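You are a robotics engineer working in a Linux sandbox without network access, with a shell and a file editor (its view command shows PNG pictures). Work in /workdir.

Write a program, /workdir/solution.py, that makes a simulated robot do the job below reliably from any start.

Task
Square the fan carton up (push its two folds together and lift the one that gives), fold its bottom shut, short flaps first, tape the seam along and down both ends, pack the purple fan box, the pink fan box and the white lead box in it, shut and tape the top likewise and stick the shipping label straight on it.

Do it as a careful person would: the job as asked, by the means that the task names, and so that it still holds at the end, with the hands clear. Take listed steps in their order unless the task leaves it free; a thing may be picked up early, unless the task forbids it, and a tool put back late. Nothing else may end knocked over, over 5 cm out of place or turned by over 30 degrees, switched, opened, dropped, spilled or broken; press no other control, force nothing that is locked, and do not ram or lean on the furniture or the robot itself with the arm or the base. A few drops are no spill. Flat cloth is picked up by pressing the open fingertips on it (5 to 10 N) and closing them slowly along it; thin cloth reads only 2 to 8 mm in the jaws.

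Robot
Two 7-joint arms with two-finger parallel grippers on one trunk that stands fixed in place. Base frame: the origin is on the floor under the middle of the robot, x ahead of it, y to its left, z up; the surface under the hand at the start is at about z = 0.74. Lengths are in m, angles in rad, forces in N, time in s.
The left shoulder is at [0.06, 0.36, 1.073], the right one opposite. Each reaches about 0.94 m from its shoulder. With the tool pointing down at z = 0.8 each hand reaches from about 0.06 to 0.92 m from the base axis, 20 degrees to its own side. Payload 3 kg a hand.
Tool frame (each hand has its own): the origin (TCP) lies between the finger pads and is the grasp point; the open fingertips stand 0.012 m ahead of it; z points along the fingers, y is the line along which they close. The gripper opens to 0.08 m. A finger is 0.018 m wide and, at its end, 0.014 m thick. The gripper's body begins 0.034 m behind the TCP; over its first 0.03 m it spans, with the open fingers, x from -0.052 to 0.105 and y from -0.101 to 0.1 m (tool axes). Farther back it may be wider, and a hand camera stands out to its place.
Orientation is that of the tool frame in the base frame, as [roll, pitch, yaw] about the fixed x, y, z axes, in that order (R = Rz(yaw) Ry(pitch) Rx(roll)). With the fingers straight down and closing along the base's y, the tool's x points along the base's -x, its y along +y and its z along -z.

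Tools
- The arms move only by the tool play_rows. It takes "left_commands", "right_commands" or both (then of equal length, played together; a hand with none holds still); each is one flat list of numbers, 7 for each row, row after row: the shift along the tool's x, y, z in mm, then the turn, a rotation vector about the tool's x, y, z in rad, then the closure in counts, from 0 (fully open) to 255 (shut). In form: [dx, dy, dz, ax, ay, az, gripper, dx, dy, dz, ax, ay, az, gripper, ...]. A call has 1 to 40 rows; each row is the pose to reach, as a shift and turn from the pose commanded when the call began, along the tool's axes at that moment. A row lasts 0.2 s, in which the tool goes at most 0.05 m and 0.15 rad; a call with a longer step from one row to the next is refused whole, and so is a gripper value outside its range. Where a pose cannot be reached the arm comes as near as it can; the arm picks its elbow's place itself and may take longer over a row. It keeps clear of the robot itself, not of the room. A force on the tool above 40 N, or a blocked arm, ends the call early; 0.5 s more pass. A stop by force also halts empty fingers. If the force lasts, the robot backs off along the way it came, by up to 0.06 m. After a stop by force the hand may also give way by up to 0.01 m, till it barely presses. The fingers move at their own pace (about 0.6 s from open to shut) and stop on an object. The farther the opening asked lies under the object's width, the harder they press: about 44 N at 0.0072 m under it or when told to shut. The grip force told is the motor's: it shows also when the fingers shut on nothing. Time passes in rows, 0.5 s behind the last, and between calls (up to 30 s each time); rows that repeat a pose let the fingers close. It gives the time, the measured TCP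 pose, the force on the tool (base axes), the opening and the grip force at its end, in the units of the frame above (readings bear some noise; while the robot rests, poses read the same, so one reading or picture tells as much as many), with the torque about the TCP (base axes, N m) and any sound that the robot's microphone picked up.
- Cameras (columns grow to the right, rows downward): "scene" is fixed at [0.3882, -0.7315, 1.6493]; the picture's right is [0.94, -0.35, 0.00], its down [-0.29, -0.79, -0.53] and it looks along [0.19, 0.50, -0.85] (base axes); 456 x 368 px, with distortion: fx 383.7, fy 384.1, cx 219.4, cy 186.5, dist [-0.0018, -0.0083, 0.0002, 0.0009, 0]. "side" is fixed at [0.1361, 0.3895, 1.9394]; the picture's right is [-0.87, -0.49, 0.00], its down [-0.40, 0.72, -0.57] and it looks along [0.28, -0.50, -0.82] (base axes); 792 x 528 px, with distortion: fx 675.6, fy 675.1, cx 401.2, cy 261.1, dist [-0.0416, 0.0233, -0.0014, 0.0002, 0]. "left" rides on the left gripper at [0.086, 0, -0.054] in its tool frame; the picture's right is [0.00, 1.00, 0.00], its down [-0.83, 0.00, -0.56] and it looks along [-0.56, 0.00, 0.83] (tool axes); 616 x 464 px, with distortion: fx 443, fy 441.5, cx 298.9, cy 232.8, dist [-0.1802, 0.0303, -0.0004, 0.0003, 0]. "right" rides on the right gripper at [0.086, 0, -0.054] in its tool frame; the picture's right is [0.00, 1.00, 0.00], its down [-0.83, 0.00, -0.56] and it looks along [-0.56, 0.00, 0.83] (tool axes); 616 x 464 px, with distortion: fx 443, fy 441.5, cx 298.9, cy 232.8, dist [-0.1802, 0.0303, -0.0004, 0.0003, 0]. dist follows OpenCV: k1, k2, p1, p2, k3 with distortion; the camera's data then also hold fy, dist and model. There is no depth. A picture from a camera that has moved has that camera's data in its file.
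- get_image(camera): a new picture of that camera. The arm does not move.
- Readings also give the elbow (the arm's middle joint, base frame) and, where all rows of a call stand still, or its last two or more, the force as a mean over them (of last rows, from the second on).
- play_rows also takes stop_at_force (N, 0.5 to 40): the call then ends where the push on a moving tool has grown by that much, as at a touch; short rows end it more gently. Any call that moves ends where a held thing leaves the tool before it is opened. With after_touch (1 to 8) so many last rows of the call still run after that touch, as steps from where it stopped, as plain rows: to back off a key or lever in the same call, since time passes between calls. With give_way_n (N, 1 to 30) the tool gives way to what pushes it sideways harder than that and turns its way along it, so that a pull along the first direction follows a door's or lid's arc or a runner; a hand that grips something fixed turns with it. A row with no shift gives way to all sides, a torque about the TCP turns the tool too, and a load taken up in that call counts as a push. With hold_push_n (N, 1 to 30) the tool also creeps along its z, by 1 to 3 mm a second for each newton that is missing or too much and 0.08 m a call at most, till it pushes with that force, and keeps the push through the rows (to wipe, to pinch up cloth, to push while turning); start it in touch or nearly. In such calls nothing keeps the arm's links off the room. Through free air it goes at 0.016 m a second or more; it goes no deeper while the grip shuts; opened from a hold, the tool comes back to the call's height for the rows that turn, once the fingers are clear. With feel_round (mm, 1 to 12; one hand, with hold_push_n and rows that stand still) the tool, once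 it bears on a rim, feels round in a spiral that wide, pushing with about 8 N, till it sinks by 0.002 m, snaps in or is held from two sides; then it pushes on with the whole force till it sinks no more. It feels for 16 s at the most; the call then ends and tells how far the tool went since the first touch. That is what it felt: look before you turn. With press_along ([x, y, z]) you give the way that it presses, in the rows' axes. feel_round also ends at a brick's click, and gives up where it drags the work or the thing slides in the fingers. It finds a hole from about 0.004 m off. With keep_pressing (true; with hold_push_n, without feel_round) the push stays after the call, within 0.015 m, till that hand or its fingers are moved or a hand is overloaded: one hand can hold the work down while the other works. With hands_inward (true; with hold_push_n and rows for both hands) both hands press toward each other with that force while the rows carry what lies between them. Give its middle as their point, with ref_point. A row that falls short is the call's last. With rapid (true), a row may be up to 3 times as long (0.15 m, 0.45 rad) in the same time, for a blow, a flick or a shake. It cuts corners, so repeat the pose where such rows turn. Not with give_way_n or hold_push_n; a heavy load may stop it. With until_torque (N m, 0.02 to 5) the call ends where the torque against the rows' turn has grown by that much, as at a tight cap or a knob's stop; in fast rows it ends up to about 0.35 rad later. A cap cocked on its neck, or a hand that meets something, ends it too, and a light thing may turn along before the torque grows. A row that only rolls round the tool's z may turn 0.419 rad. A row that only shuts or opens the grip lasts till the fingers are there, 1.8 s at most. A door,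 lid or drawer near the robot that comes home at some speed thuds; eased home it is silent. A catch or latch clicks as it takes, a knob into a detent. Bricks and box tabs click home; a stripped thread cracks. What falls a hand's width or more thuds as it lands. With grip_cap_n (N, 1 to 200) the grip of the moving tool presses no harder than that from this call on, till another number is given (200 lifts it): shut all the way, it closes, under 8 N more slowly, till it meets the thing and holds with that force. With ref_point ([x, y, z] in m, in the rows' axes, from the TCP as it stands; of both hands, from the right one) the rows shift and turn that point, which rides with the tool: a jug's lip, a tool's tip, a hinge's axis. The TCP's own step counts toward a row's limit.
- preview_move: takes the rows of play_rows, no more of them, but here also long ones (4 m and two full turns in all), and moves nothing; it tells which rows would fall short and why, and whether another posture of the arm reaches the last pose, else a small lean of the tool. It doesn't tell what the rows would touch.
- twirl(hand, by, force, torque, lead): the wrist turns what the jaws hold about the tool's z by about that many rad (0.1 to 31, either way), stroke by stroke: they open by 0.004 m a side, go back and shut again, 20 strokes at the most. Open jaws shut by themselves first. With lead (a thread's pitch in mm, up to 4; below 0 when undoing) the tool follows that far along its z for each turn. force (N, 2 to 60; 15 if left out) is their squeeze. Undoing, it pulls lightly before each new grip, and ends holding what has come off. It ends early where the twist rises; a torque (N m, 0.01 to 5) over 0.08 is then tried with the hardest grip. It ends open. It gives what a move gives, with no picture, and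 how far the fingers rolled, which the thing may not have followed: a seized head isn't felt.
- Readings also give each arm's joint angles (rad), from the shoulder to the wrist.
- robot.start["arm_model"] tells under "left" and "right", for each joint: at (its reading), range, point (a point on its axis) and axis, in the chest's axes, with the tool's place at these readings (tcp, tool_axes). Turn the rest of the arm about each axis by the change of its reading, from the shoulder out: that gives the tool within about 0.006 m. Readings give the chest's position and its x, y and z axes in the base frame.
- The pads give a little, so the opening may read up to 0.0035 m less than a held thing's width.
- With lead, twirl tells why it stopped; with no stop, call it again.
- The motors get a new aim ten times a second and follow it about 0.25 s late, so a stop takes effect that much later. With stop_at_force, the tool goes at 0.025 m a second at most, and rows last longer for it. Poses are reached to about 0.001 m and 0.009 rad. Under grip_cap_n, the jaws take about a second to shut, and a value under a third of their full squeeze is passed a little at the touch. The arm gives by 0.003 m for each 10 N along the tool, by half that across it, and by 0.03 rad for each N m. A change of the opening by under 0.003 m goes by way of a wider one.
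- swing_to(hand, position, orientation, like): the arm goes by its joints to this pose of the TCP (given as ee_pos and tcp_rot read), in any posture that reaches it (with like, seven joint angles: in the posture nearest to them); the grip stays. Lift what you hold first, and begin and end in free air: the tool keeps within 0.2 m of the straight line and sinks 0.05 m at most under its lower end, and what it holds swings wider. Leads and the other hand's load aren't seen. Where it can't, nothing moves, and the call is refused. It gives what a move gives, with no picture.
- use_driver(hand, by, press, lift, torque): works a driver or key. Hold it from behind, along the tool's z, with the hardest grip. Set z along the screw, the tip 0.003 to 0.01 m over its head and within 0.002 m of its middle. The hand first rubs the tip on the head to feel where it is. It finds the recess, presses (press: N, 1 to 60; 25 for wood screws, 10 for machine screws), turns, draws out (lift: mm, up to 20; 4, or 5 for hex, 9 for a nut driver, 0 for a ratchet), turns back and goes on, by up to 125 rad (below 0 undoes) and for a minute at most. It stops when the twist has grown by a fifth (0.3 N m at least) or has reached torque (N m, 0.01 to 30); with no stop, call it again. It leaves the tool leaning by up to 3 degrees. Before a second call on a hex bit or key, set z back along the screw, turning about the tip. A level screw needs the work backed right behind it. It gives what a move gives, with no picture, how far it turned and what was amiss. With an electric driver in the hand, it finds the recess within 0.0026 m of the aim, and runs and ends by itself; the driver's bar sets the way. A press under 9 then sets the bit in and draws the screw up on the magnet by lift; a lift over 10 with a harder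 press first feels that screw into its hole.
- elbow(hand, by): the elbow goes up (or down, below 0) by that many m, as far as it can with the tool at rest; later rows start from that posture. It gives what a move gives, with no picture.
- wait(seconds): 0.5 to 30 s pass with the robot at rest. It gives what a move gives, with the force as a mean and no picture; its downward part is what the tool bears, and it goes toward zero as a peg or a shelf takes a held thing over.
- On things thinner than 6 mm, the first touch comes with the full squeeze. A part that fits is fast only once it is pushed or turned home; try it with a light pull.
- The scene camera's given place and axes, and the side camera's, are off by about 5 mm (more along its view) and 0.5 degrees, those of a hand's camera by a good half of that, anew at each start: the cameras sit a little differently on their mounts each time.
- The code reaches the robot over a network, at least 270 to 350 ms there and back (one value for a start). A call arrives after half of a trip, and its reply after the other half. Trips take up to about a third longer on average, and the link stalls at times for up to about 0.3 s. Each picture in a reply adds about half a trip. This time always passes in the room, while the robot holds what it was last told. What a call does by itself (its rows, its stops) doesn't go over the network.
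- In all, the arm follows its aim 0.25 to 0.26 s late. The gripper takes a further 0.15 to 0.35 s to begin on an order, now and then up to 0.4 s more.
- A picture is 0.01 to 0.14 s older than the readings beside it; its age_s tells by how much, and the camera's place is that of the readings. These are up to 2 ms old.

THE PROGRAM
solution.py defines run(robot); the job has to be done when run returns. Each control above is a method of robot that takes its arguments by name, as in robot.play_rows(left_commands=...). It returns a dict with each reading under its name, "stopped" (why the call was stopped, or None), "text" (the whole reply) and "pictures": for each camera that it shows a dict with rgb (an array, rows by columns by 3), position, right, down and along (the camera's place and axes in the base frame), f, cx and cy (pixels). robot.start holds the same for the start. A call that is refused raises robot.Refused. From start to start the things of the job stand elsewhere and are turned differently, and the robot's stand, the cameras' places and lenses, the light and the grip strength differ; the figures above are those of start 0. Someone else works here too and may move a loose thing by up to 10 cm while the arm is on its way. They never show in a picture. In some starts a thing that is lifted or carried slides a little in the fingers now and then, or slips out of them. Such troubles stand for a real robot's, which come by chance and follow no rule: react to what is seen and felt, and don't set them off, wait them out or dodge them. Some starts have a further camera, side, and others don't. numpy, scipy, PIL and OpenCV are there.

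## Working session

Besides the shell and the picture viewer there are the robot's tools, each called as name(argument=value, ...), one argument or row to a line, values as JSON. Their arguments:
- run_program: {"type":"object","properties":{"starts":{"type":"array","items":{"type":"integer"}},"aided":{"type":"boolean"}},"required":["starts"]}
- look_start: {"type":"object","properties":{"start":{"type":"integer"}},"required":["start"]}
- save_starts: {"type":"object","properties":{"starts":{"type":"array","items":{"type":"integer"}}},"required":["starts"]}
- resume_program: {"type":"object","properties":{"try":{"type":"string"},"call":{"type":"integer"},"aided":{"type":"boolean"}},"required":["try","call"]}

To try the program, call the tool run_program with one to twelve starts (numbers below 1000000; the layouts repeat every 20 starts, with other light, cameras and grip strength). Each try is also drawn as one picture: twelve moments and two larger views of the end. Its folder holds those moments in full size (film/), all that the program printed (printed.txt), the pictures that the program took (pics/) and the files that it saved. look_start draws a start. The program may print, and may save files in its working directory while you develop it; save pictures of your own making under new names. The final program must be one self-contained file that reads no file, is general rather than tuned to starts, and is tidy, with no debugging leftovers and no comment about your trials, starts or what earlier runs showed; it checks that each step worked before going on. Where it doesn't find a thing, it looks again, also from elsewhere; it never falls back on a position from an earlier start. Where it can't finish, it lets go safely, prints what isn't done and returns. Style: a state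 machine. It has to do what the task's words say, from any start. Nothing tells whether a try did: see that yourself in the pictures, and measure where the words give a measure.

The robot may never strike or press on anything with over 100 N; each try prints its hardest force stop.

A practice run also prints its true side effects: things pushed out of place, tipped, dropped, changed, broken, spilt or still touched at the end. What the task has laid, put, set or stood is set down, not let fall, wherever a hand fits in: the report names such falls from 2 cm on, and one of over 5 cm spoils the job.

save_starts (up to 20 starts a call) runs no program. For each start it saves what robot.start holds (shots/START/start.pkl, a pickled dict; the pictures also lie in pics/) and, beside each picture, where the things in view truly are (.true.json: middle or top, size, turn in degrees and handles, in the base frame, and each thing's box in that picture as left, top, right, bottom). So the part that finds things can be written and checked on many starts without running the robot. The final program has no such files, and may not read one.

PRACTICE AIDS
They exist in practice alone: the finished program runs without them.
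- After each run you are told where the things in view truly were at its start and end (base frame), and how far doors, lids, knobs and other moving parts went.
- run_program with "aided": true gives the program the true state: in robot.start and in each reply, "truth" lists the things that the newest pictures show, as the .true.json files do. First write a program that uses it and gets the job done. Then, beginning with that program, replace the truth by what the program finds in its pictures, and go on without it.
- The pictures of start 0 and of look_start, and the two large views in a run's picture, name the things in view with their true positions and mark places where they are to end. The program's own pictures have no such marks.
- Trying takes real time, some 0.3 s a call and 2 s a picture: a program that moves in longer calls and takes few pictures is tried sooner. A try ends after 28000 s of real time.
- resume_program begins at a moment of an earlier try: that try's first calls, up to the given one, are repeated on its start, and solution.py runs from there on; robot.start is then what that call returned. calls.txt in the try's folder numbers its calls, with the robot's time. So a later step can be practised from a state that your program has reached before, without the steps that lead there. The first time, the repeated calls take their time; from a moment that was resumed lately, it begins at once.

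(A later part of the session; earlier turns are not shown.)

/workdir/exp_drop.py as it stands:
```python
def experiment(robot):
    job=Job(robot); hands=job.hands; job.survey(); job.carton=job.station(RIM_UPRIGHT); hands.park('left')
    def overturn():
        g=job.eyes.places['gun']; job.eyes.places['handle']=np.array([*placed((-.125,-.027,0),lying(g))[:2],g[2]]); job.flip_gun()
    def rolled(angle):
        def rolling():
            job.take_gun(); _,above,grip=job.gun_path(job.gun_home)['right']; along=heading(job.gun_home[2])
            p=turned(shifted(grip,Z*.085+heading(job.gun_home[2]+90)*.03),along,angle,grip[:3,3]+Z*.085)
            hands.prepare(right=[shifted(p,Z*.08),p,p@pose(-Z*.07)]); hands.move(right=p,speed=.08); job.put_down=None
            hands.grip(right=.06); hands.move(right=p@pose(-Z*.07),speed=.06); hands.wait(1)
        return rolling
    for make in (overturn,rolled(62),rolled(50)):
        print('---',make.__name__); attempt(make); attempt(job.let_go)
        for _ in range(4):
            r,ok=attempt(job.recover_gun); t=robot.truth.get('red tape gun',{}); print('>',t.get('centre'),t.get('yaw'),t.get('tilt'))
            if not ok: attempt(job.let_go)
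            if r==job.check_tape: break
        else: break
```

```bash
cd /workdir && ls && wc -l core.py things.py sight.py eyes.py job.py dev.py exp_drop.py && cat mk.sh && cat dev.py
```

```text
__pycache__
aa.pkl
aa.py
aa2.py
aa3.py
bak
cal.py
clear.py
core.py
dev.py
dl.py
drawlay.py
edit51.py
edit52.py
edit53.py
edit54.py
edit55.py
exp.py
exp_diamond.py
exp_drop.py
exp_flip.py
exp_foldb.py
exp_gun.py
exp_label.py
exp_look.py
exp_old.py
exp_pry.py
exp_sq.py
exp_stand.py
extra.json
eyes.py
fake.py
fake.txt
fake_all.txt
fakejob.py
finds.py
good045.py
gunslip.py
gunt.py
ikfit.py
job.py
job_old.py
kin.py
lay2.py
layouts.py
lib0.py
logs.py
margins.py
mk.sh
mkextra.py
mont.py
pic.py
pics
roller.py
runs
scan.py
scan.txt
scan2.py
scan3.py
scan4.py
scan5.py
scan_old.txt
seam.py
shapes.py
shots
sight.py
slips.py
snd.py
solution.py
start0
stations.py
su.py
t.py
t_box.py
t_cl.py
t_edge.py
t_edge2.py
t_flat.py
t_gain.py
t_gap.py
t_h2.py
t_handle.py
t_hold.py
t_in.py
t_moved.py
t_pink.py
t_pink2.py
t_pivot.py
t_plan.py
t_roll.py
t_seam.py
t_slide.py
t_tape.py
t_tape2.py
t_w.py
tb.py
things.py
tp.py
trace.py
v
vc.py
vt.py
wall.py
   400 core.py
   103 things.py
   297 sight.py
   144 eyes.py
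   884 job.py
    84 dev.py
    18 exp_drop.py
  1930 total
#!/bin/bash
cd /workdir
{ cat ${SRC:-core.py things.py sight.py eyes.py job.py}; if [ -n "$1" ]; then echo "REPLAY=('$(basename $(ls -d runs/$1*))',$2)"; else echo "REPLAY=None"; fi; echo "LENIENT=${LENIENT:-0}"; echo "FORCED='${FORCED}'"; echo "EXPERIMENT='${EXP}'"; [ -n "$EXP" ] && cat $EXP; cat dev.py; } > solution.py
python3 -m py_compile solution.py

_run=run
def run(robot):
    import pickle, builtins, sys, linecache, traceback
    np.set_printoptions(precision=4, suppress=True, linewidth=160)
    class Proxy:
        def __init__(s):
            s.Refused=robot.Refused; s.old=[]; s.f=open('log.pkl','wb'); s.n=0; s.truth={}
            if REPLAY:
                with open('/workdir/runs/%s/log.pkl'%REPLAY[0],'rb') as f:
                    for i in range(REPLAY[1]+1): s.old.append(pickle.load(f))
                s.start=pickle.loads(s.old[0][2])
            else:
                s.start=robot.start
                if 'arm_model' not in s.start: s.start=dict(s.start,arm_model=pickle.load(open('/workdir/shots/6/start.pkl','rb'))['arm_model'])
            s.keep('start',{},s.start)
        def keep(s,name,kw,r):
            f=sys._getframe(2); where=[]
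            while f:
                if type(f.f_locals.get('self')).__name__ not in('Hands','Arm') and f.f_code.co_name not in('run','<module>','attempt','att','wrapped','g') and f.f_globals is globals(): where.append((f.f_code.co_name,f.f_lineno))
                f=f.f_back
            if isinstance(r,dict):
                for t in r.get('truth',[]): s.truth[t['name']]=t
            pickle.dump((name,dict(kw,where=where),pickle.dumps(r)),s.f); s.f.flush()
        def __getattr__(s,name):
            def call(**kw):
                s.n+=1
                if s.n<len(s.old):
                    nm,k,r=s.old[s.n]; r=pickle.loads(r)
                    if nm!=name: raise SystemExit('replay diverged at %d: %s was %s'%(s.n,name,nm))
                    for a in kw:
                        if a.endswith('commands') and (a not in k or len(k[a])!=len(kw[a]) or np.abs(np.array(k[a])-kw[a]).max()>0.05): _print('replay differs at',s.n)
                else:
                    try: r=getattr(robot,name)(**kw)
                    except robot.Refused as e: r=str(e)
                s.keep(name,kw,r)
                if isinstance(r,str): raise robot.Refused(r)
                return r
            return call
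    _print=builtins.print
    px=Proxy()
    def quiet(*a,**k):
        if px.n>=len(px.old): _print('#%d'%px.n,*a,**k)
    globals()['print']=quiet
    _find=Shape.find; notes=open('finds.pkl','wb')
    def find(s,pictures,guess,*a,**k):
        r=_find(s,pictures,guess,*a,**k); f=sys._getframe(1)
        pickle.dump((px.n,f.f_code.co_name,f.f_locals.get('name','carton'),np.array(guess),r,dict(px.truth)),notes); notes.flush()
        return r
    Shape.find=find
    if LENIENT:
        def lenient(ok,why):
            if not ok: print('WARN',why)
        globals()['require']=lenient
    def watch(name,forced):
        f=getattr(Eyes,name)
        def g(*a):
            r=f(*a); print('  ',name,r)
            return forced if name in FORCED else r
        setattr(Eyes,name,g)
    watch('gun_attitude',0); watch('taped',True); watch('inside',True); watch('label_on',0)
    _hp=handle_pivot
    def hp(*a): r=_hp(*a); print('   pivot %.1f'%r); return r
    globals()['handle_pivot']=hp
    _att=attempt
    def att(action):
        def wrapped():
            try: return action()
            except Exception as e:
                if not isinstance(e,(Trouble,robot.Refused)): print(traceback.format_exc()[-600:])
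                raise
        wrapped.__name__=action.__name__
        return _att(wrapped)
    globals()['attempt']=att
    def quiet(*a,**k):
        if len(a)==1 and hasattr(Job,str(a[0])): open('states.txt','a').write('%d %s\n'%(px.n,a[0]))
        else: _print('#%d'%px.n,*a,**k)
    globals()['print']=quiet
    if EXPERIMENT: return experiment(px)
    try: _run(px)
    except (Trouble,robot.Refused) as e:
        print('ABORT',e)
        try: px.get_image(camera='side')
        except robot.Refused: pass
```

```bash
cd /workdir && cat core.py
```

```text
from collections import Counter
from contextlib import suppress
from itertools import product

import cv2
import numpy as np
from scipy.ndimage import binary_fill_holes
from scipy.spatial.transform import Rotation

# ---------------------------------------------------------------------------
# Geometry. Lengths are in metres, angles in degrees, poses are 4 x 4 matrices.
# ---------------------------------------------------------------------------

X, Y, Z = np.eye(3)
norm = np.linalg.norm
inv = np.linalg.inv


def cos(angle):
    return np.cos(np.radians(angle))


def sin(angle):
    return np.sin(np.radians(angle))


def unit(v):
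    return np.asarray(v, float) / norm(v)


def heading(angle):
    """The level unit vector at this bearing."""
    return np.array([cos(angle), sin(angle), 0.0])


def bearing(v):
    return np.degrees(np.arctan2(v[1], v[0]))


def wrap(angle, period=360):
    return (angle + period / 2) % period - period / 2


def rotation(axis, angle):
    return Rotation.from_rotvec(unit(axis) * np.radians(angle)).as_matrix()


def axes(along, side):
    """The orientation whose z is `along` and whose x lies towards `side`."""
    z = unit(along)
    x = unit(side - z * (side @ z))
    return np.column_stack([x, np.cross(z, x), z])


def leaning(side, angle, camera):
    """Fingers down, the camera towards `camera`, then the wrist leant over towards `side`."""
    return rotation(np.cross(Z, side), angle) @ axes(-Z, camera)


def pose(point=(0, 0, 0), turn=np.eye(3), at=(0, 0, 0)):
    """The pose with orientation `turn` that puts its own point `at` on `point`."""
    result = np.eye(4)
    result[:3, :3] = turn
    result[:3, 3] = np.asarray(point, float) - turn @ np.asarray(at, float)
    return result


def placed(points, p):
    return np.asarray(points) @ p[:3, :3].T + p[:3, 3]


def shifted(p, by):
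    return pose(p[:3, 3] + by, p[:3, :3])


def turned(p, axis, angle, about):
    return pose(about, rotation(axis, angle), about) @ p


def step_between(a, b):
    """Shift and rotation vector from pose a to pose b, in the axes of a."""
    return a[:3, :3].T @ (b[:3, 3] - a[:3, 3]), Rotation.from_matrix(a[:3, :3].T @ b[:3, :3]).as_rotvec()


def blend(a, b, share):
    shift, turn = step_between(a, b)
    return a @ pose(shift * share, Rotation.from_rotvec(turn * share).as_matrix())


def resample(paths, longest, widest):
    """Cut paths that are played together into equal numbers of small steps."""
    rows = [[] for _ in paths]
    for k in range(1, max(map(len, paths))):
        legs = [(path[min(k - 1, len(path) - 1)], path[min(k, len(path) - 1)]) for path in paths]
        steps = [step_between(*leg) for leg in legs]
        count = max(1, int(np.ceil(max(max(norm(d) / longest, norm(a) / widest) for d, a in steps) - 1e-6)))
        for row, leg in zip(rows, legs):
            row += [blend(*leg, i / count) for i in range(1, count + 1)]
    return rows


class Trouble(Exception):
    """A step did not work."""


# ---------------------------------------------------------------------------
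# The arms
# ---------------------------------------------------------------------------

HANDS = ('left', 'right')
TIP = 0.012                     # the fingertips, ahead of the tool's origin
FINGER_WIDTH, FINGER_THICKNESS = 0.018, 0.014
WIDE_OPEN = 0.08
WRIST, CAMERA = (0, 0, -0.207), (0.10, 0, -0.07)   # in the tool's frame
HOME = {'left': (0.46, 0.30, 1.33), 'right': (0.48, -0.46, 1.35)}   # of the wrists, where the hands are free to turn
PARKED = {'left': (0.36, 0.58, 1.40), 'right': (0.38, -0.56, 1.40)}  # and where they are out of each other's way
SAFE_HEIGHT = 1.07              # of the tool, over all that stands on the table
PLAN_STEP = (0.04, 0.2)         # metres and radians between the poses of a plan
FIXED_BALLS = 5                 # how many of an arm's balls lie in its foot and shoulder
HAND_BALLS = np.array([(0, -0.07, -0.07, 0.035), (0, 0.07, -0.07, 0.035), (*CAMERA, 0.02), (0.045, 0.045, -0.13, 0.03),
                       (0, 0, -0.14, 0.046), (0, 0, -0.2, 0.05), (0, 0, -0.245, 0.045)])    # they fill it out: centre, radius


def other(hand):
    return HANDS[hand == 'left']


def hand_balls(*poses):
    return np.vstack([np.column_stack([placed(HAND_BALLS[:, :3], p), HAND_BALLS[:, 3]]) for p in poses])


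def gaps(arms, balls):
    """How far each of many arms is from the nearest of these balls."""
    return (norm(arms[:, :, None, :3] - balls[:, :3], axis=3) - arms[:, :, None, 3] - balls[:, 3]).min((1, 2))


class Arm:
    """Kinematics of one arm, worked for many postures at a time."""

    def __init__(self, start, hand):
        model = start['arm_model'][hand]
        chest = pose(start['chest position'], np.array(start['chest axes']).T)
        self.rest = np.array(model['at'])
        self.low, self.high = np.array(model['range']).T
        self.low[3] = 0.5       # the elbow is straight here
        self.points = np.array(model['point']) @ chest[:3, :3].T + chest[:3, 3]
        self.axes = np.array([unit(a) for a in np.array(model['axis']) @ chest[:3, :3].T])
        tool = np.array(model['tool_axes'])
        self.tool = chest @ pose(model['tcp'], axes(tool[2], tool[0]))
        self.skew = np.cross(np.eye(3), self.axes[:, None])
        self.shoulder = self.points[0]
        self.overhang = CAMERA  # the point of the hand or its load that stands out most, in the tool's frame

    def chain(self, joints):
        """Tool position, tool orientation, joint points and joint axes of each posture."""
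        change = (joints - self.rest)[..., None, None]
        turns = np.eye(3) + np.sin(change) * self.skew + (1 - np.cos(change)) * (self.skew @ self.skew)
        turn, shift = np.tile(np.eye(3), (len(joints), 1, 1)), 0
        points, directions = np.empty((2, len(joints), 7, 3))
        for i in range(7):
            points[:, i] = turn @ self.points[i] + shift
            directions[:, i] = turn @ self.axes[i]
            turn = turn @ turns[:, i]
            shift = points[:, i] - turn @ self.points[i]
        return turn @ self.tool[:3, 3] + shift, turn @ self.tool[:3, :3], points, directions

    def solve(self, joints, goal, rounds, moving=np.ones(7)):
        """Bring each posture to the pose with the least joint motion, as the robot does."""
        for _ in range(rounds):
            place, turn, points, directions = self.chain(joints)
            twist = Rotation.from_matrix(goal[:3, :3] @ turn.transpose(0, 2, 1)).as_rotvec()
            error = np.hstack([goal[:3, 3] - place, 0.3 * twist])
            levers = np.dstack([np.cross(directions, place[:, None] - points), 0.3 * directions]) * moving[:, None]
            square = levers.transpose(0, 2, 1) @ levers + 1e-4 * np.eye(6)
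            change = (levers @ np.linalg.solve(square, error[..., None]))[..., 0]
            change /= np.maximum(1, np.abs(change).max(1, keepdims=True) / 0.5)
            joints = np.clip(joints + change, self.low, self.high)
        return joints, norm(error, axis=1), points, directions

    def balls(self, points, directions):
        """Balls that fill out the arm in each posture, from its foot to the wrist."""
        shoulder, upper, elbow, wrist = points[:, 0], points[:, 2], points[:, 3], points[:, 4]
        forearm, inward = -np.sign(self.shoulder[1]) * directions[:, 4:6].transpose(1, 0, 2)
        balls = [*[(shoulder - Z * down, 0.065) for down in (0.2, 0.1)],
                 *[(shoulder + directions[:, 1] * out, 0.072) for out in (-0.07, 0, 0.07)],
                 *[(shoulder + (upper - shoulder) * share, 0.065) for share in (0.35, 0.65, 1)], (elbow, 0.09),
                 *[(wrist - forearm * back + inward * out, radius) for back, out, radius in
                   ((0.3, 0, 0.06), (0.22, 0.01, 0.06), (0.14, 0.07, 0.035), (0.07, 0.085, 0.035), (0, 0.08, 0.042), (0, 0, 0.053))]]
        return np.stack([np.column_stack([centre, np.full(len(centre), radius)]) for centre, radius in balls], axis=1)

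    def best_posture(self, rows, obstacles):
        """The posture from which these poses follow best, the strain of it, and the arm's balls at each pose.

        Strain grows as joints near their ends, and as the arm nears each pose's obstacles or what its hand carries,
        and as the elbow sinks, swings round or sticks out.
        """
        seeds = np.array([[0, 0.2, swivel, 2, twist, 1.2, roll] for swivel in np.linspace(-1.8, 1.8, 13)
                          for twist in (-2, -0.7, 0.7, 2) for roll in (-2.6, -0.8, 1)])
        first, error, _, _ = self.solve(seeds, rows[0], 25, moving=np.array([1, 1, 0, 1, 1, 1, 1]))
        first = first[error < 1e-3]
        if not len(first):
            return None, np.inf, [np.empty((0, 4))] * len(rows)
        joints = first = first[np.unique(first.round(1), axis=0, return_index=True)[1]]
        worst, trail = np.zeros((8, len(first))), []
        for goal, others in zip(rows, obstacles):
            joints, error, points, directions = self.solve(joints, goal, 3)
            margin = np.minimum(joints - self.low, self.high - joints).min(1)
            elbow, wrist, arm = points[:, 3], points[:, 4], self.balls(points, directions)
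            own_room = gaps(arm[:, :12], np.array([[*placed(self.overhang, goal), 0]]))
            sideways = np.cross(wrist - self.shoulder, Z)
            swung = abs(((elbow - self.shoulder) * sideways).sum(1)) / norm(sideways, axis=1)
            worst = np.maximum(worst, [1 - margin / 0.45, error / 0.004, (0.08 - gaps(arm, others)) / 0.04, (0.07 - own_room) / 0.03,
                                       (self.shoulder[2] + 0.12 - elbow[:, 2]) / 0.2, swung / 0.35, abs(joints - first)[:, 2] - 1.5,
                                       (abs(elbow[:, 1]) - np.maximum(0.56, abs(wrist[:, 1]))) / 0.06])
            trail.append(arm)
        strain = (worst ** 2).sum(0) + 0.03 * first[:, 2] ** 2 + 0.01 * first[:, 4] ** 2
        best = np.argmin(strain)
        return first[best], strain[best], [arm[best] for arm in trail]


class Hands:
    """Both hands: what they were last told, what they read, and the moves that the job is made of."""

    def __init__(self, robot):
        self.robot = robot
        self.reply = robot.start
        self.arms = {hand: Arm(robot.start, hand) for hand in HANDS}
        self.aim = {hand: self.measured(hand) for hand in HANDS}
        self.opening = {hand: self.gap(hand) for hand in HANDS}
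        self.home = dict(HOME)
        self.heard = []

    def measured(self, hand):
        turn = Rotation.from_euler('xyz', self.reply[hand + '_tcp_rot']).as_matrix()
        return pose(self.reply[hand + '_ee_pos'], turn)

    def force(self, hand):
        return np.array(self.reply[hand + '_force'])

    def torque(self, hand):
        return np.array(self.reply[hand + '_moment'])

    def gap(self, hand):
        return self.reply[hand + '_finger_gap']

    def holds(self, hand, width):
        return max(width - 0.004, 0.0015) < self.gap(hand) < width + 0.004

    def wait(self, seconds):
        self.reply = self.robot.wait(seconds=seconds)

    def move(self, left=None, right=None, speed=0.2, spin=0.65, dwell=0, **options):
        """Take either hand or both through a pose or a list of poses. Tells whether a touch ended it."""
        goals = {hand: path for hand, path in zip(HANDS, (left, right)) if path is not None}
        paths = [[self.aim[hand]] + (path if isinstance(path, list) else [path]) for hand, path in goals.items()]
        rows = [row + row[-1:] * dwell for row in resample(paths, speed * 0.2, spin * 0.2)]
        for first in range(0, len(rows[0]), 40):
            if self._play({hand: row[first:first + 40] for hand, row in zip(goals, rows)}, options):
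                return True
        return False

    def _play(self, rows, options):
        commands = {}
        for hand, poses in rows.items():
            closure = round(255 * float(np.clip(1 - self.opening[hand] / WIDE_OPEN, 0, 1)))
            steps = [step_between(self.aim[hand], p) for p in poses]
            commands[hand + '_commands'] = [float(v) for d, a in steps for v in (*(d * 1000), *a, closure)]
        self.reply = self.robot.play_rows(**commands, **options)
        stopped, text = self.reply['stopped'], self.reply['text']
        self.heard += self.reply.get('heard', '').split(', ')
        touched = bool(stopped) and 'as much as was asked' in text
        for hand, poses in rows.items():
            if touched:
                way = poses[-1][:3, 3] - self.aim[hand][:3, 3]
                gone = (self.measured(hand)[:3, 3] - self.aim[hand][:3, 3]) @ way / max(way @ way, 1e-9)
                self.aim[hand] = blend(self.aim[hand], poses[-1], gone)
            else:
                self.aim[hand] = poses[-1]
        if stopped:
            self.settle(*(set(HANDS) - set(rows)))
        if (stopped and not touched) or 'out of reach' in text or 'leant' in text:
            self.settle(*(HANDS if 'is now the measured one' in text else rows))
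            raise Trouble('a move was cut short: %s' % (stopped or 'out of reach'))
        return touched

    def settle(self, *hands):
        """Count further moves from where the hands really are."""
        for hand in hands:
            self.aim[hand] = self.measured(hand)

    def shift(self, left=None, right=None, **options):
        """Move either hand or both by a vector."""
        goals = {hand: shifted(self.aim[hand], by) for hand, by in zip(HANDS, (left, right)) if by is not None}
        return self.move(**goals, **options)

    def touch(self, force, left=None, right=None):
        """Move on by a vector, at the most, until something is met. Tells whether it was."""
        return self.shift(left, right, speed=0.02, stop_at_force=force)

    def bear(self, force, reach, push=None, stiffness=2500, **ways):
        """Move either hand or both on along their ways till they push with this force. Tells how far that was.

        Unlike a touch, this leaves the other hand's push as it is.
        """
        gone = 0
        while gone < reach:
            missing = force - (push() if push else np.mean([-self.force(hand) @ way for hand, way in ways.items()]))
            if missing < min(0.12 * force, 1.5):
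                return gone
            step = min(missing / stiffness, reach - gone + 1e-4)
            self.shift(**{hand: way * step for hand, way in ways.items()}, speed=0.03, dwell=2)
            gone += step
        raise Trouble('nothing to press on for: %s' % ' and '.join(ways))

    def grip(self, left=None, right=None, squeeze=200):
        """Set the opening of either hand or both, standing still."""
        hands = {hand: gap for hand, gap in zip(HANDS, (left, right)) if gap is not None}
        self.opening.update(hands)
        self.move(**{hand: self.aim[hand] for hand in hands}, dwell=2, grip_cap_n=squeeze)

    def round_trips(self, paths):
        """The poses in which the hands go from home along their paths, in step, and back."""
        length = max(map(len, paths.values()))
        trips = [[pose(self.home[hand], path[0][:3, :3], WRIST), *path, *path[-1:] * (length - len(path)),
                  pose(self.home[hand], path[-1][:3, :3], WRIST)] for hand, path in paths.items()]
        return {hand: trip[:1] + rows for hand, trip, rows in zip(paths, trips, resample(trips, *PLAN_STEP))}

    def plan(self, clear_of=(), later=(), **paths):
        """For each hand: its pose at home, the posture to begin its path in, and the strain.

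        A single hand keeps clear of the resting arm, and of that hand's poses `clear_of`.
        Its path goes on through the poses `later`, by which time that arm has left.
        """
        trips, plans = self.round_trips({hand: [*path, *later] for hand, path in paths.items()}), {}
        if len(paths) == 1:
            (hand, rows), = trips.items()
            resting = self.arms[other(hand)]
            arm, = resting.balls(*resting.chain(np.array([self.reply[other(hand) + '_joint angles']]))[2:])
            early = len(resample([[rows[0], *paths[hand]]], *PLAN_STEP)[0]) if later else len(rows)
            obstacles = [np.vstack([arm if k <= early else arm[:FIXED_BALLS], hand_balls(self.aim[other(hand)], *clear_of)])
                         for k in range(len(rows))]
            return {hand: (rows[0], *self.arms[hand].best_posture(rows, obstacles)[:2])}
        trail = [np.empty((0, 4))] * len(trips['left'])
        for hand in ('right', 'left', 'right'):
            obstacles = [np.vstack([arm, hand_balls(p)]) for arm, p in zip(trail, trips[other(hand)])]
            posture, strain, trail = self.arms[hand].best_posture(trips[hand], obstacles)
            plans[hand] = (trips[hand][0], posture, strain)
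        return plans

    def strain(self, hand, path):
        """How hard a path is for one arm while the other is parked."""
        rows = self.round_trips({hand: path})[hand]
        return self.arms[hand].best_posture(rows, [np.array([[*PARKED[other(hand)], 0.1]])] * len(rows))[1]

    def park(self, hand):
        self.prepare(**{hand: [pose(PARKED[hand], axes(-Z, -X), WRIST)]})

    def go_home(self, *hands):
        self.move(**{hand: pose(self.home[hand], self.aim[hand][:3, :3], WRIST) for hand in hands})

    def retreat(self, *hands):
        """Back off, rise and go home, as far as each can be done; where no straight way leads home, swing there."""
        with suppress(Trouble):
            self.shift(**{hand: Z * 0.01 - self.aim[hand][:3, 2] * 0.03 for hand in hands}, speed=0.05)
        with suppress(Trouble):
            self.shift(**{hand: Z * np.clip(SAFE_HEIGHT - self.aim[hand][2, 3], 0.001, 0.25) for hand in hands}, speed=0.1)
        try:
            self.go_home(*hands)
        except Trouble:
            for hand in hands:
                goal = pose(self.home[hand], axes(-Z, -X), WRIST)
                self.swing(hand, goal, self.plan(**{hand: [goal]})[hand][1])

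    def prepare(self, clear_of=(), later=(), **paths):
        """By way of home, bring each hand to the first pose of its path, in a posture that suits all of it."""
        self.go_home(*paths)
        for hand, (home, posture, _) in self.plan(clear_of, later, **paths).items():
            self.swing(hand, home, posture)
        self.move(**{hand: path[0] for hand, path in paths.items()}, dwell=2)

    def swing(self, hand, goal, posture):
        """Go to a pose and posture by the joints; in two halves, if the robot finds no way in one."""
        if posture is None:
            raise Trouble('the %s arm has no posture for its next step' % hand)
        try:
            self._swing(hand, goal, posture)
        except self.robot.Refused:
            half_way = (posture + self.reply[hand + '_joint angles']) / 2
            (place,), (turn,), _, _ = self.arms[hand].chain(half_way[None])
            self._swing(hand, pose(place, turn), half_way)
            self._swing(hand, goal, posture)

    def _swing(self, hand, goal, posture):
        angles = (Rotation.from_rotvec([1e-4, 2e-4, 0]) * Rotation.from_matrix(goal[:3, :3])).as_euler('xyz')
        self.reply = self.robot.swing_to(hand=hand, position=goal[:3, 3].tolist(), orientation=angles.tolist(),
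                                         like=posture.tolist())
        self.aim[hand] = goal
        if self.reply['stopped']:
            self.settle(*HANDS)
            raise Trouble('a swing was cut short: %s' % self.reply['stopped'])
```

```bash
cd /workdir && sed -n 1,450p job.py
```

```text
# ---------------------------------------------------------------------------
# The job
# ---------------------------------------------------------------------------

TAPE_DOWN = 0.051               # how far the tape goes down each end
FIRST_LEAN = -7                 # the gun leans ahead: at first so little that its frame clears the carton's edge,
TOP_LEAN = -15                  # then by this much,
END_LEANS = (-66, -60, -54, -48)    # on the last wall as far as the arm allows, for the jaws bear little twist,
CUT_LEAN = -35                  # and at last so little that its blade meets that wall
LABEL_OFFSET = 0.049            # from the seam to the label's middle
BOX_END = {'purple': -1, 'pink': 1, 'white': 0}  # where each box goes: far end, near end, middle
ROOMY = 0.475                   # from the right shoulder to the carton's middle
ASKEW = 205                     # a seam's bearing beyond which the left arm is cramped at the carton's side
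CLAMP_ROOM = [(-0.02, -0.1), (0.02, -0.1), (-0.02, -0.19), (0.02, -0.19)]   # what the left hand needs to set it down,
ROLLER_ROOM = [(-0.12, 0), (-0.15, -0.03), (-0.15, 0.03)]       # what the gun needs beside the far wall,
POKING_ROOM = [(-0.12, -0.08), (-0.195, -0.075), (-0.205, -0.10), (-0.195, -0.12)]     # and the left hand if it pokes there
CLAMP_HEIGHT = 0.018            # from the clamping fingertips to the carton's open end
BOX_SQUEEZE = 20                # newtons; the boxes do not bear the full grip
SQUARING = 'square the carton up'
TRIES = 6                       # how often a state is entered for one step of the job
AFTER_FAILURE = {'make_room': 'survey', 'turn_over': 'check_turned', 'pack': 'check_box', 'recover_gun': 'check_tape',
                 **dict.fromkeys(('stand_up', 'square', 'fold_short', 'fold_long'), 'check_standing'),
                 **dict.fromkeys(('fetch_gun', 'start_tape', 'run_tape', 'end_tape', 'return_gun'), 'recover_gun'),
                 'face_feeder': 'check_label', 'label': 'press_label'}      # any other state is tried again


def chain(stages):
    return [p for stage in stages.values() for p in stage]


def together(*stages):
    """Paths for both hands, from lists of (left, right) poses."""
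    return dict(zip(HANDS, map(list, zip(*[pair for stage in stages for pair in stage]))))


def fingertip_on(point, normal, turn, half_span=FINGER_THICKNESS):
    """The pose in which the fingertips just touch a plane, right over a point of it."""
    standoff = FINGER_WIDTH / 2 * abs(normal @ turn[:, 0]) + half_span * abs(normal @ turn[:, 1])
    return pose(point + normal * standoff, turn, at=(0, 0, TIP))


def flap_face(hinge, inward, angle, radius):
    """A point on the outer face of a flap that is folded in by `angle`, and that face's normal."""
    normal = sin(angle) * Z - cos(angle) * inward
    return hinge + radius * (sin(angle) * inward + cos(angle) * Z) + normal * CARD / 2, normal


def raking(hinge, inward, angle, radius, turn):
    """An open, upright hand that straddles a flap, with the edge of its outer pad on it."""
    outer = -np.sign(turn[:, 1] @ inward) * WIDE_OPEN / 2
    return pose(flap_face(hinge, inward, angle, radius)[0], turn, at=(0, outer, TIP))


def clamping(middle, direction, roll, pitch, up, gap):
    """Open fingertips on both long walls, rolled about the line between them, the wrists raised by `pitch`."""
    across, poses = heading(direction + 90), []
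    for sign in (-1, 1):
        flat = pose(middle + Z * up + sign * across * (OUTER_WIDTH + gap), rotation(across, roll) @ axes(-sign * across, -Z), (0, 0, TIP))
        edge = flat[:3, 3] + flat[:3, 2] * TIP + Z * FINGER_WIDTH / 2
        poses.append(turned(flat, np.cross(sign * across, Z), pitch, edge))
    return poses


def require(condition, complaint):
    if not condition:
        raise Trouble(complaint)


class Job:
    """Each state is a method that does one step, checks it, and returns the next state."""

    def __init__(self, robot):
        self.hands = Hands(robot)
        self.eyes = Eyes(robot, self.hands)
        self.to_do = [SQUARING, 'shut and tape the bottom', *('pack the %s box' % name for name in BOXES),
                      'shut and tape the top', 'stick the label on']
        self.to_pack = list(BOXES)
        self.carton = self.gun_home = None
        self.gun_grip, self.handle_widths, self.end_lean, self.weight = GUN_GRIP, None, None, None
        self.holding_down = False   # whether the left hand keeps the flaps shut
        self.put_down = None        # how to be rid of what the hands carry

    # ----- finding things and room -----

    def survey(self):
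        self.eyes.survey()
        if self.gun_home is None:
            self.gun_home = self.eyes.places['gun']
        return self.make_room

    def find_carton(self, guess, flaps=OPEN):
        found, _ = self.eyes.carton(guess, flaps)
        require(found, 'the carton is not standing as it should')
        self.carton = found

    def footprints(self, *names):
        """Points round these things, or else round all that stands on the table beside the carton."""
        return np.vstack([rim_points(BULK[name], self.eyes.places[name]) for name in names or ('gun', 'label', *self.to_pack)])

    def places_along(self, rim, direction, corner, nearest, wished, farthest, leftmost=-0.12):
        """Places for the carton in a row from the middle to the right, at an x that suits the table."""
        x = np.clip(wished, self.eyes.edge + nearest, self.eyes.edge + farthest)
        return [Carton(x, y, direction(x, y), corner, rim) for y in np.arange(leftmost, -0.42, -0.005)]

    def station(self, rim):
        """A free place where both arms can fold and tape. The seam points at the right shoulder, or past it."""
        others, shoulder = self.footprints(), self.hands.arms['right'].shoulder

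        def direction(x, y):
            way = shoulder[:2] - (x, y)
            return bearing(way) % 360 + np.interp(norm(way), [ROOMY - 1e-6, ROOMY, 0.51, 0.62], [16, 7, 0, -13])

        def merit(carton):
            x, y, _ = carton.middle
            distance = min(norm(shoulder[:2] - (x, max(y, shoulder[1]))), ROOMY)
            areas = [None] if rim > RIM_UPRIGHT else [None, ROLLER_ROOM, POKING_ROOM][:2 + (distance < ROOMY)]
            room = min(carton.room(others, spots) for spots in areas)
            return min(room, 0.02), distance, x, -abs(y - np.interp(x, [0.42, 0.52], [-0.04, -0.14]))

        reaches = np.arange(0.228 if self.to_pack else 0.178, 0.13, -0.014)
        carton = max((option for reach in reaches for option in self.places_along(rim, direction, 90, 0.135, 0.54, reach, -0.04)), key=merit)
        self.hands.home['right'] = (0.48, min(-0.46, carton.middle[1] - 0.30), 1.38)
        return carton

    def packers(self, carton, name):
        """The hands that can pick this box up beside the carton and reach into it."""
        place = self.eyes.places[name]
        if carton.room(rim_points([block(0.08, 0.204, 0), block(0.26, 0.03, 0)], place)) < 0.015:
            return []
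        return [hand for hand in HANDS if all(norm(p[:2] - self.hands.arms[hand].shoulder[:2]) < 0.77 for p in (place, carton.middle))]

    def packing_place(self):
        """A free place in line with the table, from which as many of the next boxes as can be are packed."""
        c, tall = self.carton, self.footprints('label', *(name for name in self.to_pack if BOX_END[name]))
        others = self.footprints() if self.to_pack else np.vstack([self.footprints(), self.label_way()])

        def merit(goal):
            if c.rim == goal.rim:
                room = min(c.towards(goal, share).room(tall) for share in (0.3, 0.5, 0.7))
            else:
                room = goal.room(tall, CLAMP_ROOM)
            return min(goal.room(others), room + 0.018, 0.03), *[bool(self.packers(goal, name)) for name in self.to_pack]

        return max(self.places_along(RIM_UPRIGHT, lambda x, y: 180, 90, 0.13, 0.46, 0.21), key=merit)

    def close_in(self, name, paths_of, clear_of=()):
        """Bring hands to a thing, looking on the way whether it is still there.

        `paths_of(place)` gives each hand's path: where it looks from, where it waits close by, and what follows.
        """
        hands, eyes = self.hands, self.eyes
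        doubted, confirmed = np.full(3, np.inf), False
        for _ in range(6):
            last = eyes.places[name]
            paths = paths_of(last)
            hands.prepare(clear_of, **paths)
            if not eyes.spot(name, eyes.shoot(*paths), last, 0.13, 40, 0.8) and not confirmed:
                eyes.search(list(paths)[-1], last, name)
                confirmed = alike(eyes.places[name], last, 0.008, 3)
            elif alike(eyes.places[name], last, 0.025, 8):
                paths = paths_of(eyes.places[name])
                hands.move(**{hand: path[1] for hand, path in paths.items()}, speed=0.15)
                if eyes.unmoved(name, eyes.shoot(*paths)) or alike(eyes.places[name], doubted, 0.004, 2):
                    return paths
                doubted, confirmed = eyes.places[name], False
                hands.move(**{hand: path[0] for hand, path in paths.items()})
        raise Trouble('cannot get to: %s' % name)

    def make_room(self):
        """Shift the gun, if it leaves the hand no room beside the flat carton's right fold."""
        places = self.eyes.places
        out, along = (self.footprints('gun') - places['flat'][:2]).dot(lying(places['flat'])[:2, :2]).T
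        shift = (np.interp(abs(along), [0.11, 0.12, 0.16, 0.17], [0.031, 0.012, 0.012, -1]) + FLAT_HALF - out).max()
        if shift > 0.003:
            self.take_gun()
            self.put_gun(places['gun'] + heading(places['flat'][2]) * (shift + 0.006))
        return self.stand_up

    # ----- squaring up -----

    def standing_up(self, place, push=0.0115, hold=0.003):
        """Both hands' poses in each stage of opening the flat carton and standing it on its top flaps.

        The left hand comes down over the carton and steps off it, which shoves aside a box that is in its way.
        Each hand aims past its fold: by `push` to make the carton give, and by `hold` to carry it.
        """
        right = heading(place[2])
        foot = lying(place)[:3, 3] + right * (LENGTH - FLAT_HALF)

        def folds(corner, squeeze):
            """Where the folds are, and how the hands lean, when the carton is opened by `corner` on its lowest edge."""
            front = np.degrees(np.arctan2(WIDTH * sin(corner), LENGTH + WIDTH * cos(corner)))
            front *= np.interp(corner, [12, 45], [0, 1])
            end = corner - front
            margin = 0.002 * sin(corner / 2) - squeeze
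            left_fold = foot - right * (LENGTH * cos(front) + margin + np.interp(corner, [24, 50], [0.0015, 0]))
            right_fold = foot + right * (WIDTH * cos(end) + margin)
            return (left_fold + Z * (LENGTH * sin(front) + 0.003), np.interp(corner, [12, 36, 81, 135], [-16, 5, 5, 50]),
                    right_fold + Z * (WIDTH * sin(end) + np.interp(corner, [24, 90], [-0.002, 0.002])), front - 12)

        def grips(left_fold, left_lean, right_fold, right_lean):
            edge = (-FINGER_WIDTH / 2, 0, TIP)
            return (pose(left_fold, leaning(-right, left_lean, -right), edge),
                    pose(right_fold, leaning(right, right_lean, right), edge))

        def opened(*stages):
            return [grips(*folds(*stage)) for stage in stages]

        beside = opened((2, -0.008))
        left_fold, left_lean, right_fold, right_lean = folds(135, hold)
        levelled = [grips(left_fold + Z * 0.07 * s, left_lean + (90 - left_lean) * s,
                          right_fold + Z * 0.07 * s, right_lean + (90 - right_lean) * s) for s in (0.25, 0.5, 0.75, 1)]
        axle = (left_fold + right_fold) / 2 + Z * 0.07
        carry = (self.carton.middle - axle) * [1, 1, 0]
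        swivel = wrap(self.carton.direction + 47 - place[2])
        rolled = [[shifted(turned(turned(p, right, -90 * s, axle), Z, swivel * s, axle), carry * s) for p in levelled[-1]]
                  for s in np.linspace(0, 1, 7)[1:]]
        return dict(above=[[shifted(p, Z * height) for p in beside[0]] for height in (0.26, 0.10)],
                    beside=[(shifted(beside[0][0], Z * 0.018 + right * inside), shifted(beside[0][1], Z * 0.018))
                            for inside in (0.022, -0.002)] + beside,
                    pushed=opened((2, push)),
                    started=opened((4, push), (7, push), (12, push - 0.001), (17, push - 0.0025), (24, push - 0.005), (30, 0.004)),
                    raised=opened((36, 0.002), *[(corner, 0) for corner in np.linspace(42, 132, 16)], (135, hold)),
                    levelled=levelled,
                    rolled=rolled,
                    lowered=[[shifted(p, Z * (TABLE + 0.16 - axle[2])) for p in rolled[-1]]])

    def stand_up(self):
        hands = self.hands
        across = heading(-92)
        others = np.vstack([self.footprints(), self.footprints('label', 'purple', 'pink') + across[:2] * 0.12])
        options = self.places_along(RIM_UPSIDE_DOWN, lambda x, y: 221, 115, 0.13, 0.52, 0.18)
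        self.carton = max(options, key=lambda option: min(option.room(others), 0.035))
        hands.opening.update(left=0.04, right=0.04)
        self.close_in('flat', lambda place: together(*self.standing_up(place).values()))
        place, push, hold = self.eyes.places['flat'], 0.0115, 0.003
        inward = dict(left=heading(place[2]), right=-heading(place[2]))

        def play(stage, **options):
            hands.move(**together(self.standing_up(place, push, hold)[stage]), **options)

        play('beside', speed=0.06)
        play('pushed', speed=0.02, dwell=3)
        push += hands.bear(32, 0.008, **inward)
        play('started', speed=0.025)
        play('raised', speed=0.06, dwell=3)
        hold += hands.bear(7, 0.006, **inward)
        self.put_down = self.lower_carton
        play('levelled', speed=0.06, spin=0.4)
        play('rolled', speed=0.08, spin=0.4)
        play('lowered', speed=0.06)
        hands.touch(2, left=-Z * 0.016, right=-Z * 0.016)
        self.put_down = None
        hands.shift(left=-across * 0.035 + Z * 0.01, right=across * 0.035 + Z * 0.01, speed=0.025)
        hands.shift(left=-across * 0.04 + Z * 0.03, right=across * 0.04 + Z * 0.03, speed=0.04)
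        hands.shift(left=-across * 0.03 + Z * 0.1, right=across * 0.03 + Z * 0.1)
        return self.check_standing

    def check_standing(self):
        eyes = self.eyes
        found, flaps = eyes.carton(self.carton, OPEN, *SPRUNG)
        if self.to_do[0] == SQUARING and (not found or eyes.spot('flat', eyes.latest, eyes.places['flat'], 0.15, 40, 0.8)):
            return self.survey
        require(found, 'the carton is not standing as it should')
        self.carton = found
        if flaps is OPEN or self.to_do[0] == SQUARING:
            return self.square
        self.hands.go_home('right')
        return self.fold_long

    def lower_carton(self):
        """Lower both hands till the carton stands, going on whenever an arm falls short."""
        for _ in range(20):
            drop = min(self.hands.aim[hand][2, 3] for hand in HANDS) - TABLE - 0.03
            with suppress(Trouble):
                self.hands.touch(3, **{hand: -Z * max(drop, 0.001) for hand in HANDS})
                return

    def carry_carton(self, goal):
        """Pinch both long flaps of the open carton, and set it down square at another place."""
        hands, start = self.hands, self.carton
        nearer = np.interp(goal.middle[0], [0.5, 0.64], [0, 0.02])

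        def pinches(share, lift):
            c = start.towards(goal, share)
            return [pose(c.point(along, across, LONG_HINGE + FLAP - 0.025 + lift), axes(-Z, c.end), (0, 0, TIP))
                    for along, across in ((nearer - 0.088, -HALF_WIDTH), (nearer + 0.088, HALF_WIDTH))]

        way = [pinches(share, 0.01) for share in np.linspace(0, 1, 7)]
        hands.opening.update(left=0.05, right=0.05)
        hands.prepare(**together([pinches(0, 0.05), pinches(0, 0)], way, [pinches(1, 0)]))
        hands.move(*pinches(0, 0), speed=0.1)
        hands.grip(left=0, right=0)
        require(all(hands.holds(hand, CARD) for hand in HANDS), 'the flaps were missed')
        self.put_down = self.lower_carton
        hands.move(**together(way), speed=0.08, spin=0.35, dwell=3)
        hands.move(*pinches(1, 0), speed=0.04)
        self.put_down, self.carton = None, goal
        hands.grip(left=0.04, right=0.04)
        hands.shift(left=Z * 0.04, right=Z * 0.04)
        self.find_carton(goal)

    def square(self):
        goal = self.station(self.carton.rim)
        for _ in range(3):
            self.carry_carton(goal)
            if abs(self.carton.corner - 90) < 3:
                break
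        require(abs(self.carton.corner - 90) < 6, 'the carton is not square')
        self.to_do = [step for step in self.to_do if step != SQUARING]
        return self.fold_short

    # ----- folding -----

    def fold_short(self):
        """The left hand pokes one short flap in; the right one rakes the other in, and ends holding both down."""
        hands, c = self.hands, self.carton
        end = -c.end if wrap(c.direction - bearing(hands.arms['right'].shoulder - c.middle)) > 11.5 else c.end

        def poking(angle, away=0):
            """The hand lies over the carton's corner, its narrow side up."""
            radius, aslant = (np.interp(angle, [0, 90], ends) for ends in ((0.045, 0.027), (45, 37)))
            point, normal = flap_face(c.point(0, -0.03, 0) + end * HALF_LENGTH, -end, angle, radius)
            turn = leaning(end * cos(aslant) - c.side * sin(aslant), 64, -end * sin(aslant) - c.side * cos(aslant))
            return fingertip_on(point + normal * away, normal, turn)

        hinge = c.point(0, 0.021, 0) - end * HALF_LENGTH
        anchor = turned(pose(hinge + Z * 0.076, axes(-Z, -c.side), (0, 0, TIP)), np.cross(Z, end), 14, hinge)
        poke = [poking(0, 0.02), *map(poking, (0, 15, 30, 45, 60, 75, 85, 92))]
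        rake = [raking(hinge, end, angle, 0.074, leaning(end, np.interp(angle, [0, 60], [14, 0]), -c.side))
                for angle in (0, 15, 30, 45, 60, 75, 88, 98)]
        leant = turned(rake[-1], c.end, -32, c.point(0, 0.021 + FINGER_WIDTH / 2, 0))
        drawn_back = shifted(poke[-1], Z * 0.02 + end * 0.04)
        drawn_back = [drawn_back, shifted(drawn_back, Z * 0.12 - c.side * 0.05)]

        hands.opening.update(left=0, right=WIDE_OPEN)
        hands.prepare(left=[shifted(poke[0], Z * 0.08 - c.side * 0.06), *poke, *poke[-1:] * len(rake), *drawn_back],
                      right=[anchor @ pose(-Z * 0.05), *[anchor] * len(poke), *rake, leant])
        hands.move(right=anchor, speed=0.1)
        hands.grip(right=0)
        require(hands.holds('right', CARD), 'a short flap was missed')
        hands.move(left=poke[0])
        hands.move(left=poke, speed=0.05)
        hands.grip(right=WIDE_OPEN)
        hands.move(right=rake, speed=0.07)
        hands.move(left=drawn_back, right=leant, speed=0.1)
        return self.fold_long

    def fold_long(self):
        """Fold the long flaps over the short ones; the left hand ends holding them all down."""
        hands, c = self.hands, self.carton

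        def poking(angle, away=0):
            point, normal = flap_face(c.point(0.088, -HALF_WIDTH, LONG_HINGE), c.side, angle, 0.068)
            return fingertip_on(point + normal * away, normal, leaning(-c.side, 38, -c.side))

        poke = [shifted(poking(0, 0.02), Z * 0.09), poking(0, 0.02), *map(poking, range(0, 91, 15))]
        lean = np.interp(norm((c.middle - hands.arms['right'].shoulder)[:2]), [0.52, 0.64], [24, 0])
        hinge = c.point(-0.094, HALF_WIDTH, LONG_HINGE + FINGER_WIDTH / 2 * sin(lean))
        rake = [raking(hinge, -c.side, angle, np.interp(angle, [0, 45, 90], [0.075, 0.07, HALF_WIDTH - 0.04]), leaning(-c.end, lean, c.end))
                for angle in (0, 15, 30, 45, 60, 75, 85, 90)]
        rake[:0] = [shifted(rake[0], c.side * 0.052 + Z * up) for up in (0.05, 0)]
        beside, straddle, aside = self.holds()
        lifted = [shifted(poke[-1], Z * 0.03), shifted(straddle, Z * 0.03)]

        hands.opening.update(left=0, right=WIDE_OPEN)
        hands.prepare(left=poke, later=[*lifted, straddle, aside, beside], clear_of=rake[-1:] + self.tape_path(END_LEANS[-1])[1:-1])
        hands.move(left=poke[1], speed=0.12)
        hands.move(left=poke[1:], speed=0.06)
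        if hands.aim['right'][2, 3] < c.point(0, 0, FLAP)[2]:
            drawn_out = shifted(hands.aim['right'], Z * 0.022 + c.side * 0.018)
            hands.move(right=[drawn_out, shifted(drawn_out, Z * 0.113 + c.side * 0.012)], speed=0.1)
        hands.prepare(right=rake, clear_of=[*lifted, straddle])
        hands.move(right=rake[1], speed=0.15)
        hands.move(right=rake[1:], speed=0.07)
        hands.shift(right=-Z * 0.002, speed=0.02)
        hands.move(left=lifted)
        hands.grip(left=WIDE_OPEN)
        hands.move(left=shifted(straddle, -Z * 0.002), speed=0.04, dwell=2)
        hands.shift(right=Z * 0.05 + c.side * 0.01, dwell=2)
        hands.bear(13, 0.012, left=-Z)
        hands.shift(right=Z * 0.05 + c.side * 0.12)
        self.carton = self.eyes.seam(c)
        self.holding_down = True
        return self.fetch_gun

    def holds(self):
        """The left hand beside the carton; its open fingertips on both long flaps; on the left one, off the tape's way."""
        c = self.carton
        straddle, aside = (fingertip_on(c.point(along, across, LID), Z, leaning(side, lean, side), 0.054) for along, across, side, lean
                           in ((0.06, 0.007, heading(c.direction - 60), 30), (0.03, -0.07, -c.side, 22)))
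        return shifted(aside, Z * 0.08 - c.side * 0.06), straddle, aside

    # ----- taping -----

    @staticmethod
    def gun_path(place):
        grip = lying(place) @ pose(ROLLER_FROM_ROLL) @ GUN_GRIP
        return {'right': [grip @ pose((0.03, 0, -0.26)), shifted(grip, Z * 0.07), grip]}

    def take_gun(self):
        hands = self.hands
        hands.opening['right'] = 0.056
        grip = self.close_in('gun', self.gun_path)['right'][-1]
        hands.move(right=grip, speed=0.06)
        hands.grip(right=0)
        require(hands.holds('right', HANDLE_WIDTH), 'the tape gun was missed')
        self.put_down, self.handle_widths = self.withdraw_gun, self.eyes.handle_widths()
        hands.shift(right=Z * 0.08, speed=0.06)
        hands.arms['right'].overhang = HANDLE_END

    def put_gun(self, place):
        hands = self.hands
        _, above, grip = self.gun_path(place)['right']
        if norm(step_between(hands.aim['right'], above)[0]) > 0.1:
            hands.move(right=self.gun_aloft(), speed=0.15, spin=0.5)
            hands.prepare(right=[above, grip])
        hands.move(right=[above, shifted(grip, Z * 0.02)], speed=0.1)
        hands.touch(5, right=-Z * 0.03)
        hands.grip(right=0.052)
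        self.put_down, self.eyes.places['gun'] = None, place
        hands.arms['right'].overhang = CAMERA
        hands.shift(right=Z * 0.08)

    def withdraw_gun(self):
        """Take the gun off whatever it touches and put it back, if it is still in the hand."""
        hands = self.hands
        if hands.gap('right') > HANDLE_WIDTH / 2:
            hands.shift(right=np.clip(hands.force('right') * 0.003, -0.012, 0.012) * [1, 1, 0] + Z * 0.005, speed=0.04)
            hands.shift(right=Z * 0.1, speed=0.08)
            self.put_gun(self.gun_home)

    def fetch_gun(self):
        self.take_gun()
        return self.start_tape

    def gun_pose(self, along, up, lean):
        """The tool, when the roller is at this place on the seam and the handle leans back by `lean`."""
        c = self.carton
        return pose(c.point(along, 0, LID + up), rotation(c.side, -lean) @ axes(c.side, -Z)) @ self.gun_grip

    def gun_aloft(self):
        """The tool at home, with the gun hanging down from it and the handle's end clear of the forearm."""
        side = heading(min(self.carton.direction, 195) + 90)
        return pose(self.hands.home['right'], rotation(side, -TOP_LEAN) @ axes(side, -Z) @ GUN_GRIP[:3, :3], WRIST)

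    def tape_path(self, end_lean):
        out = OUTER_LENGTH + ROLLER
```

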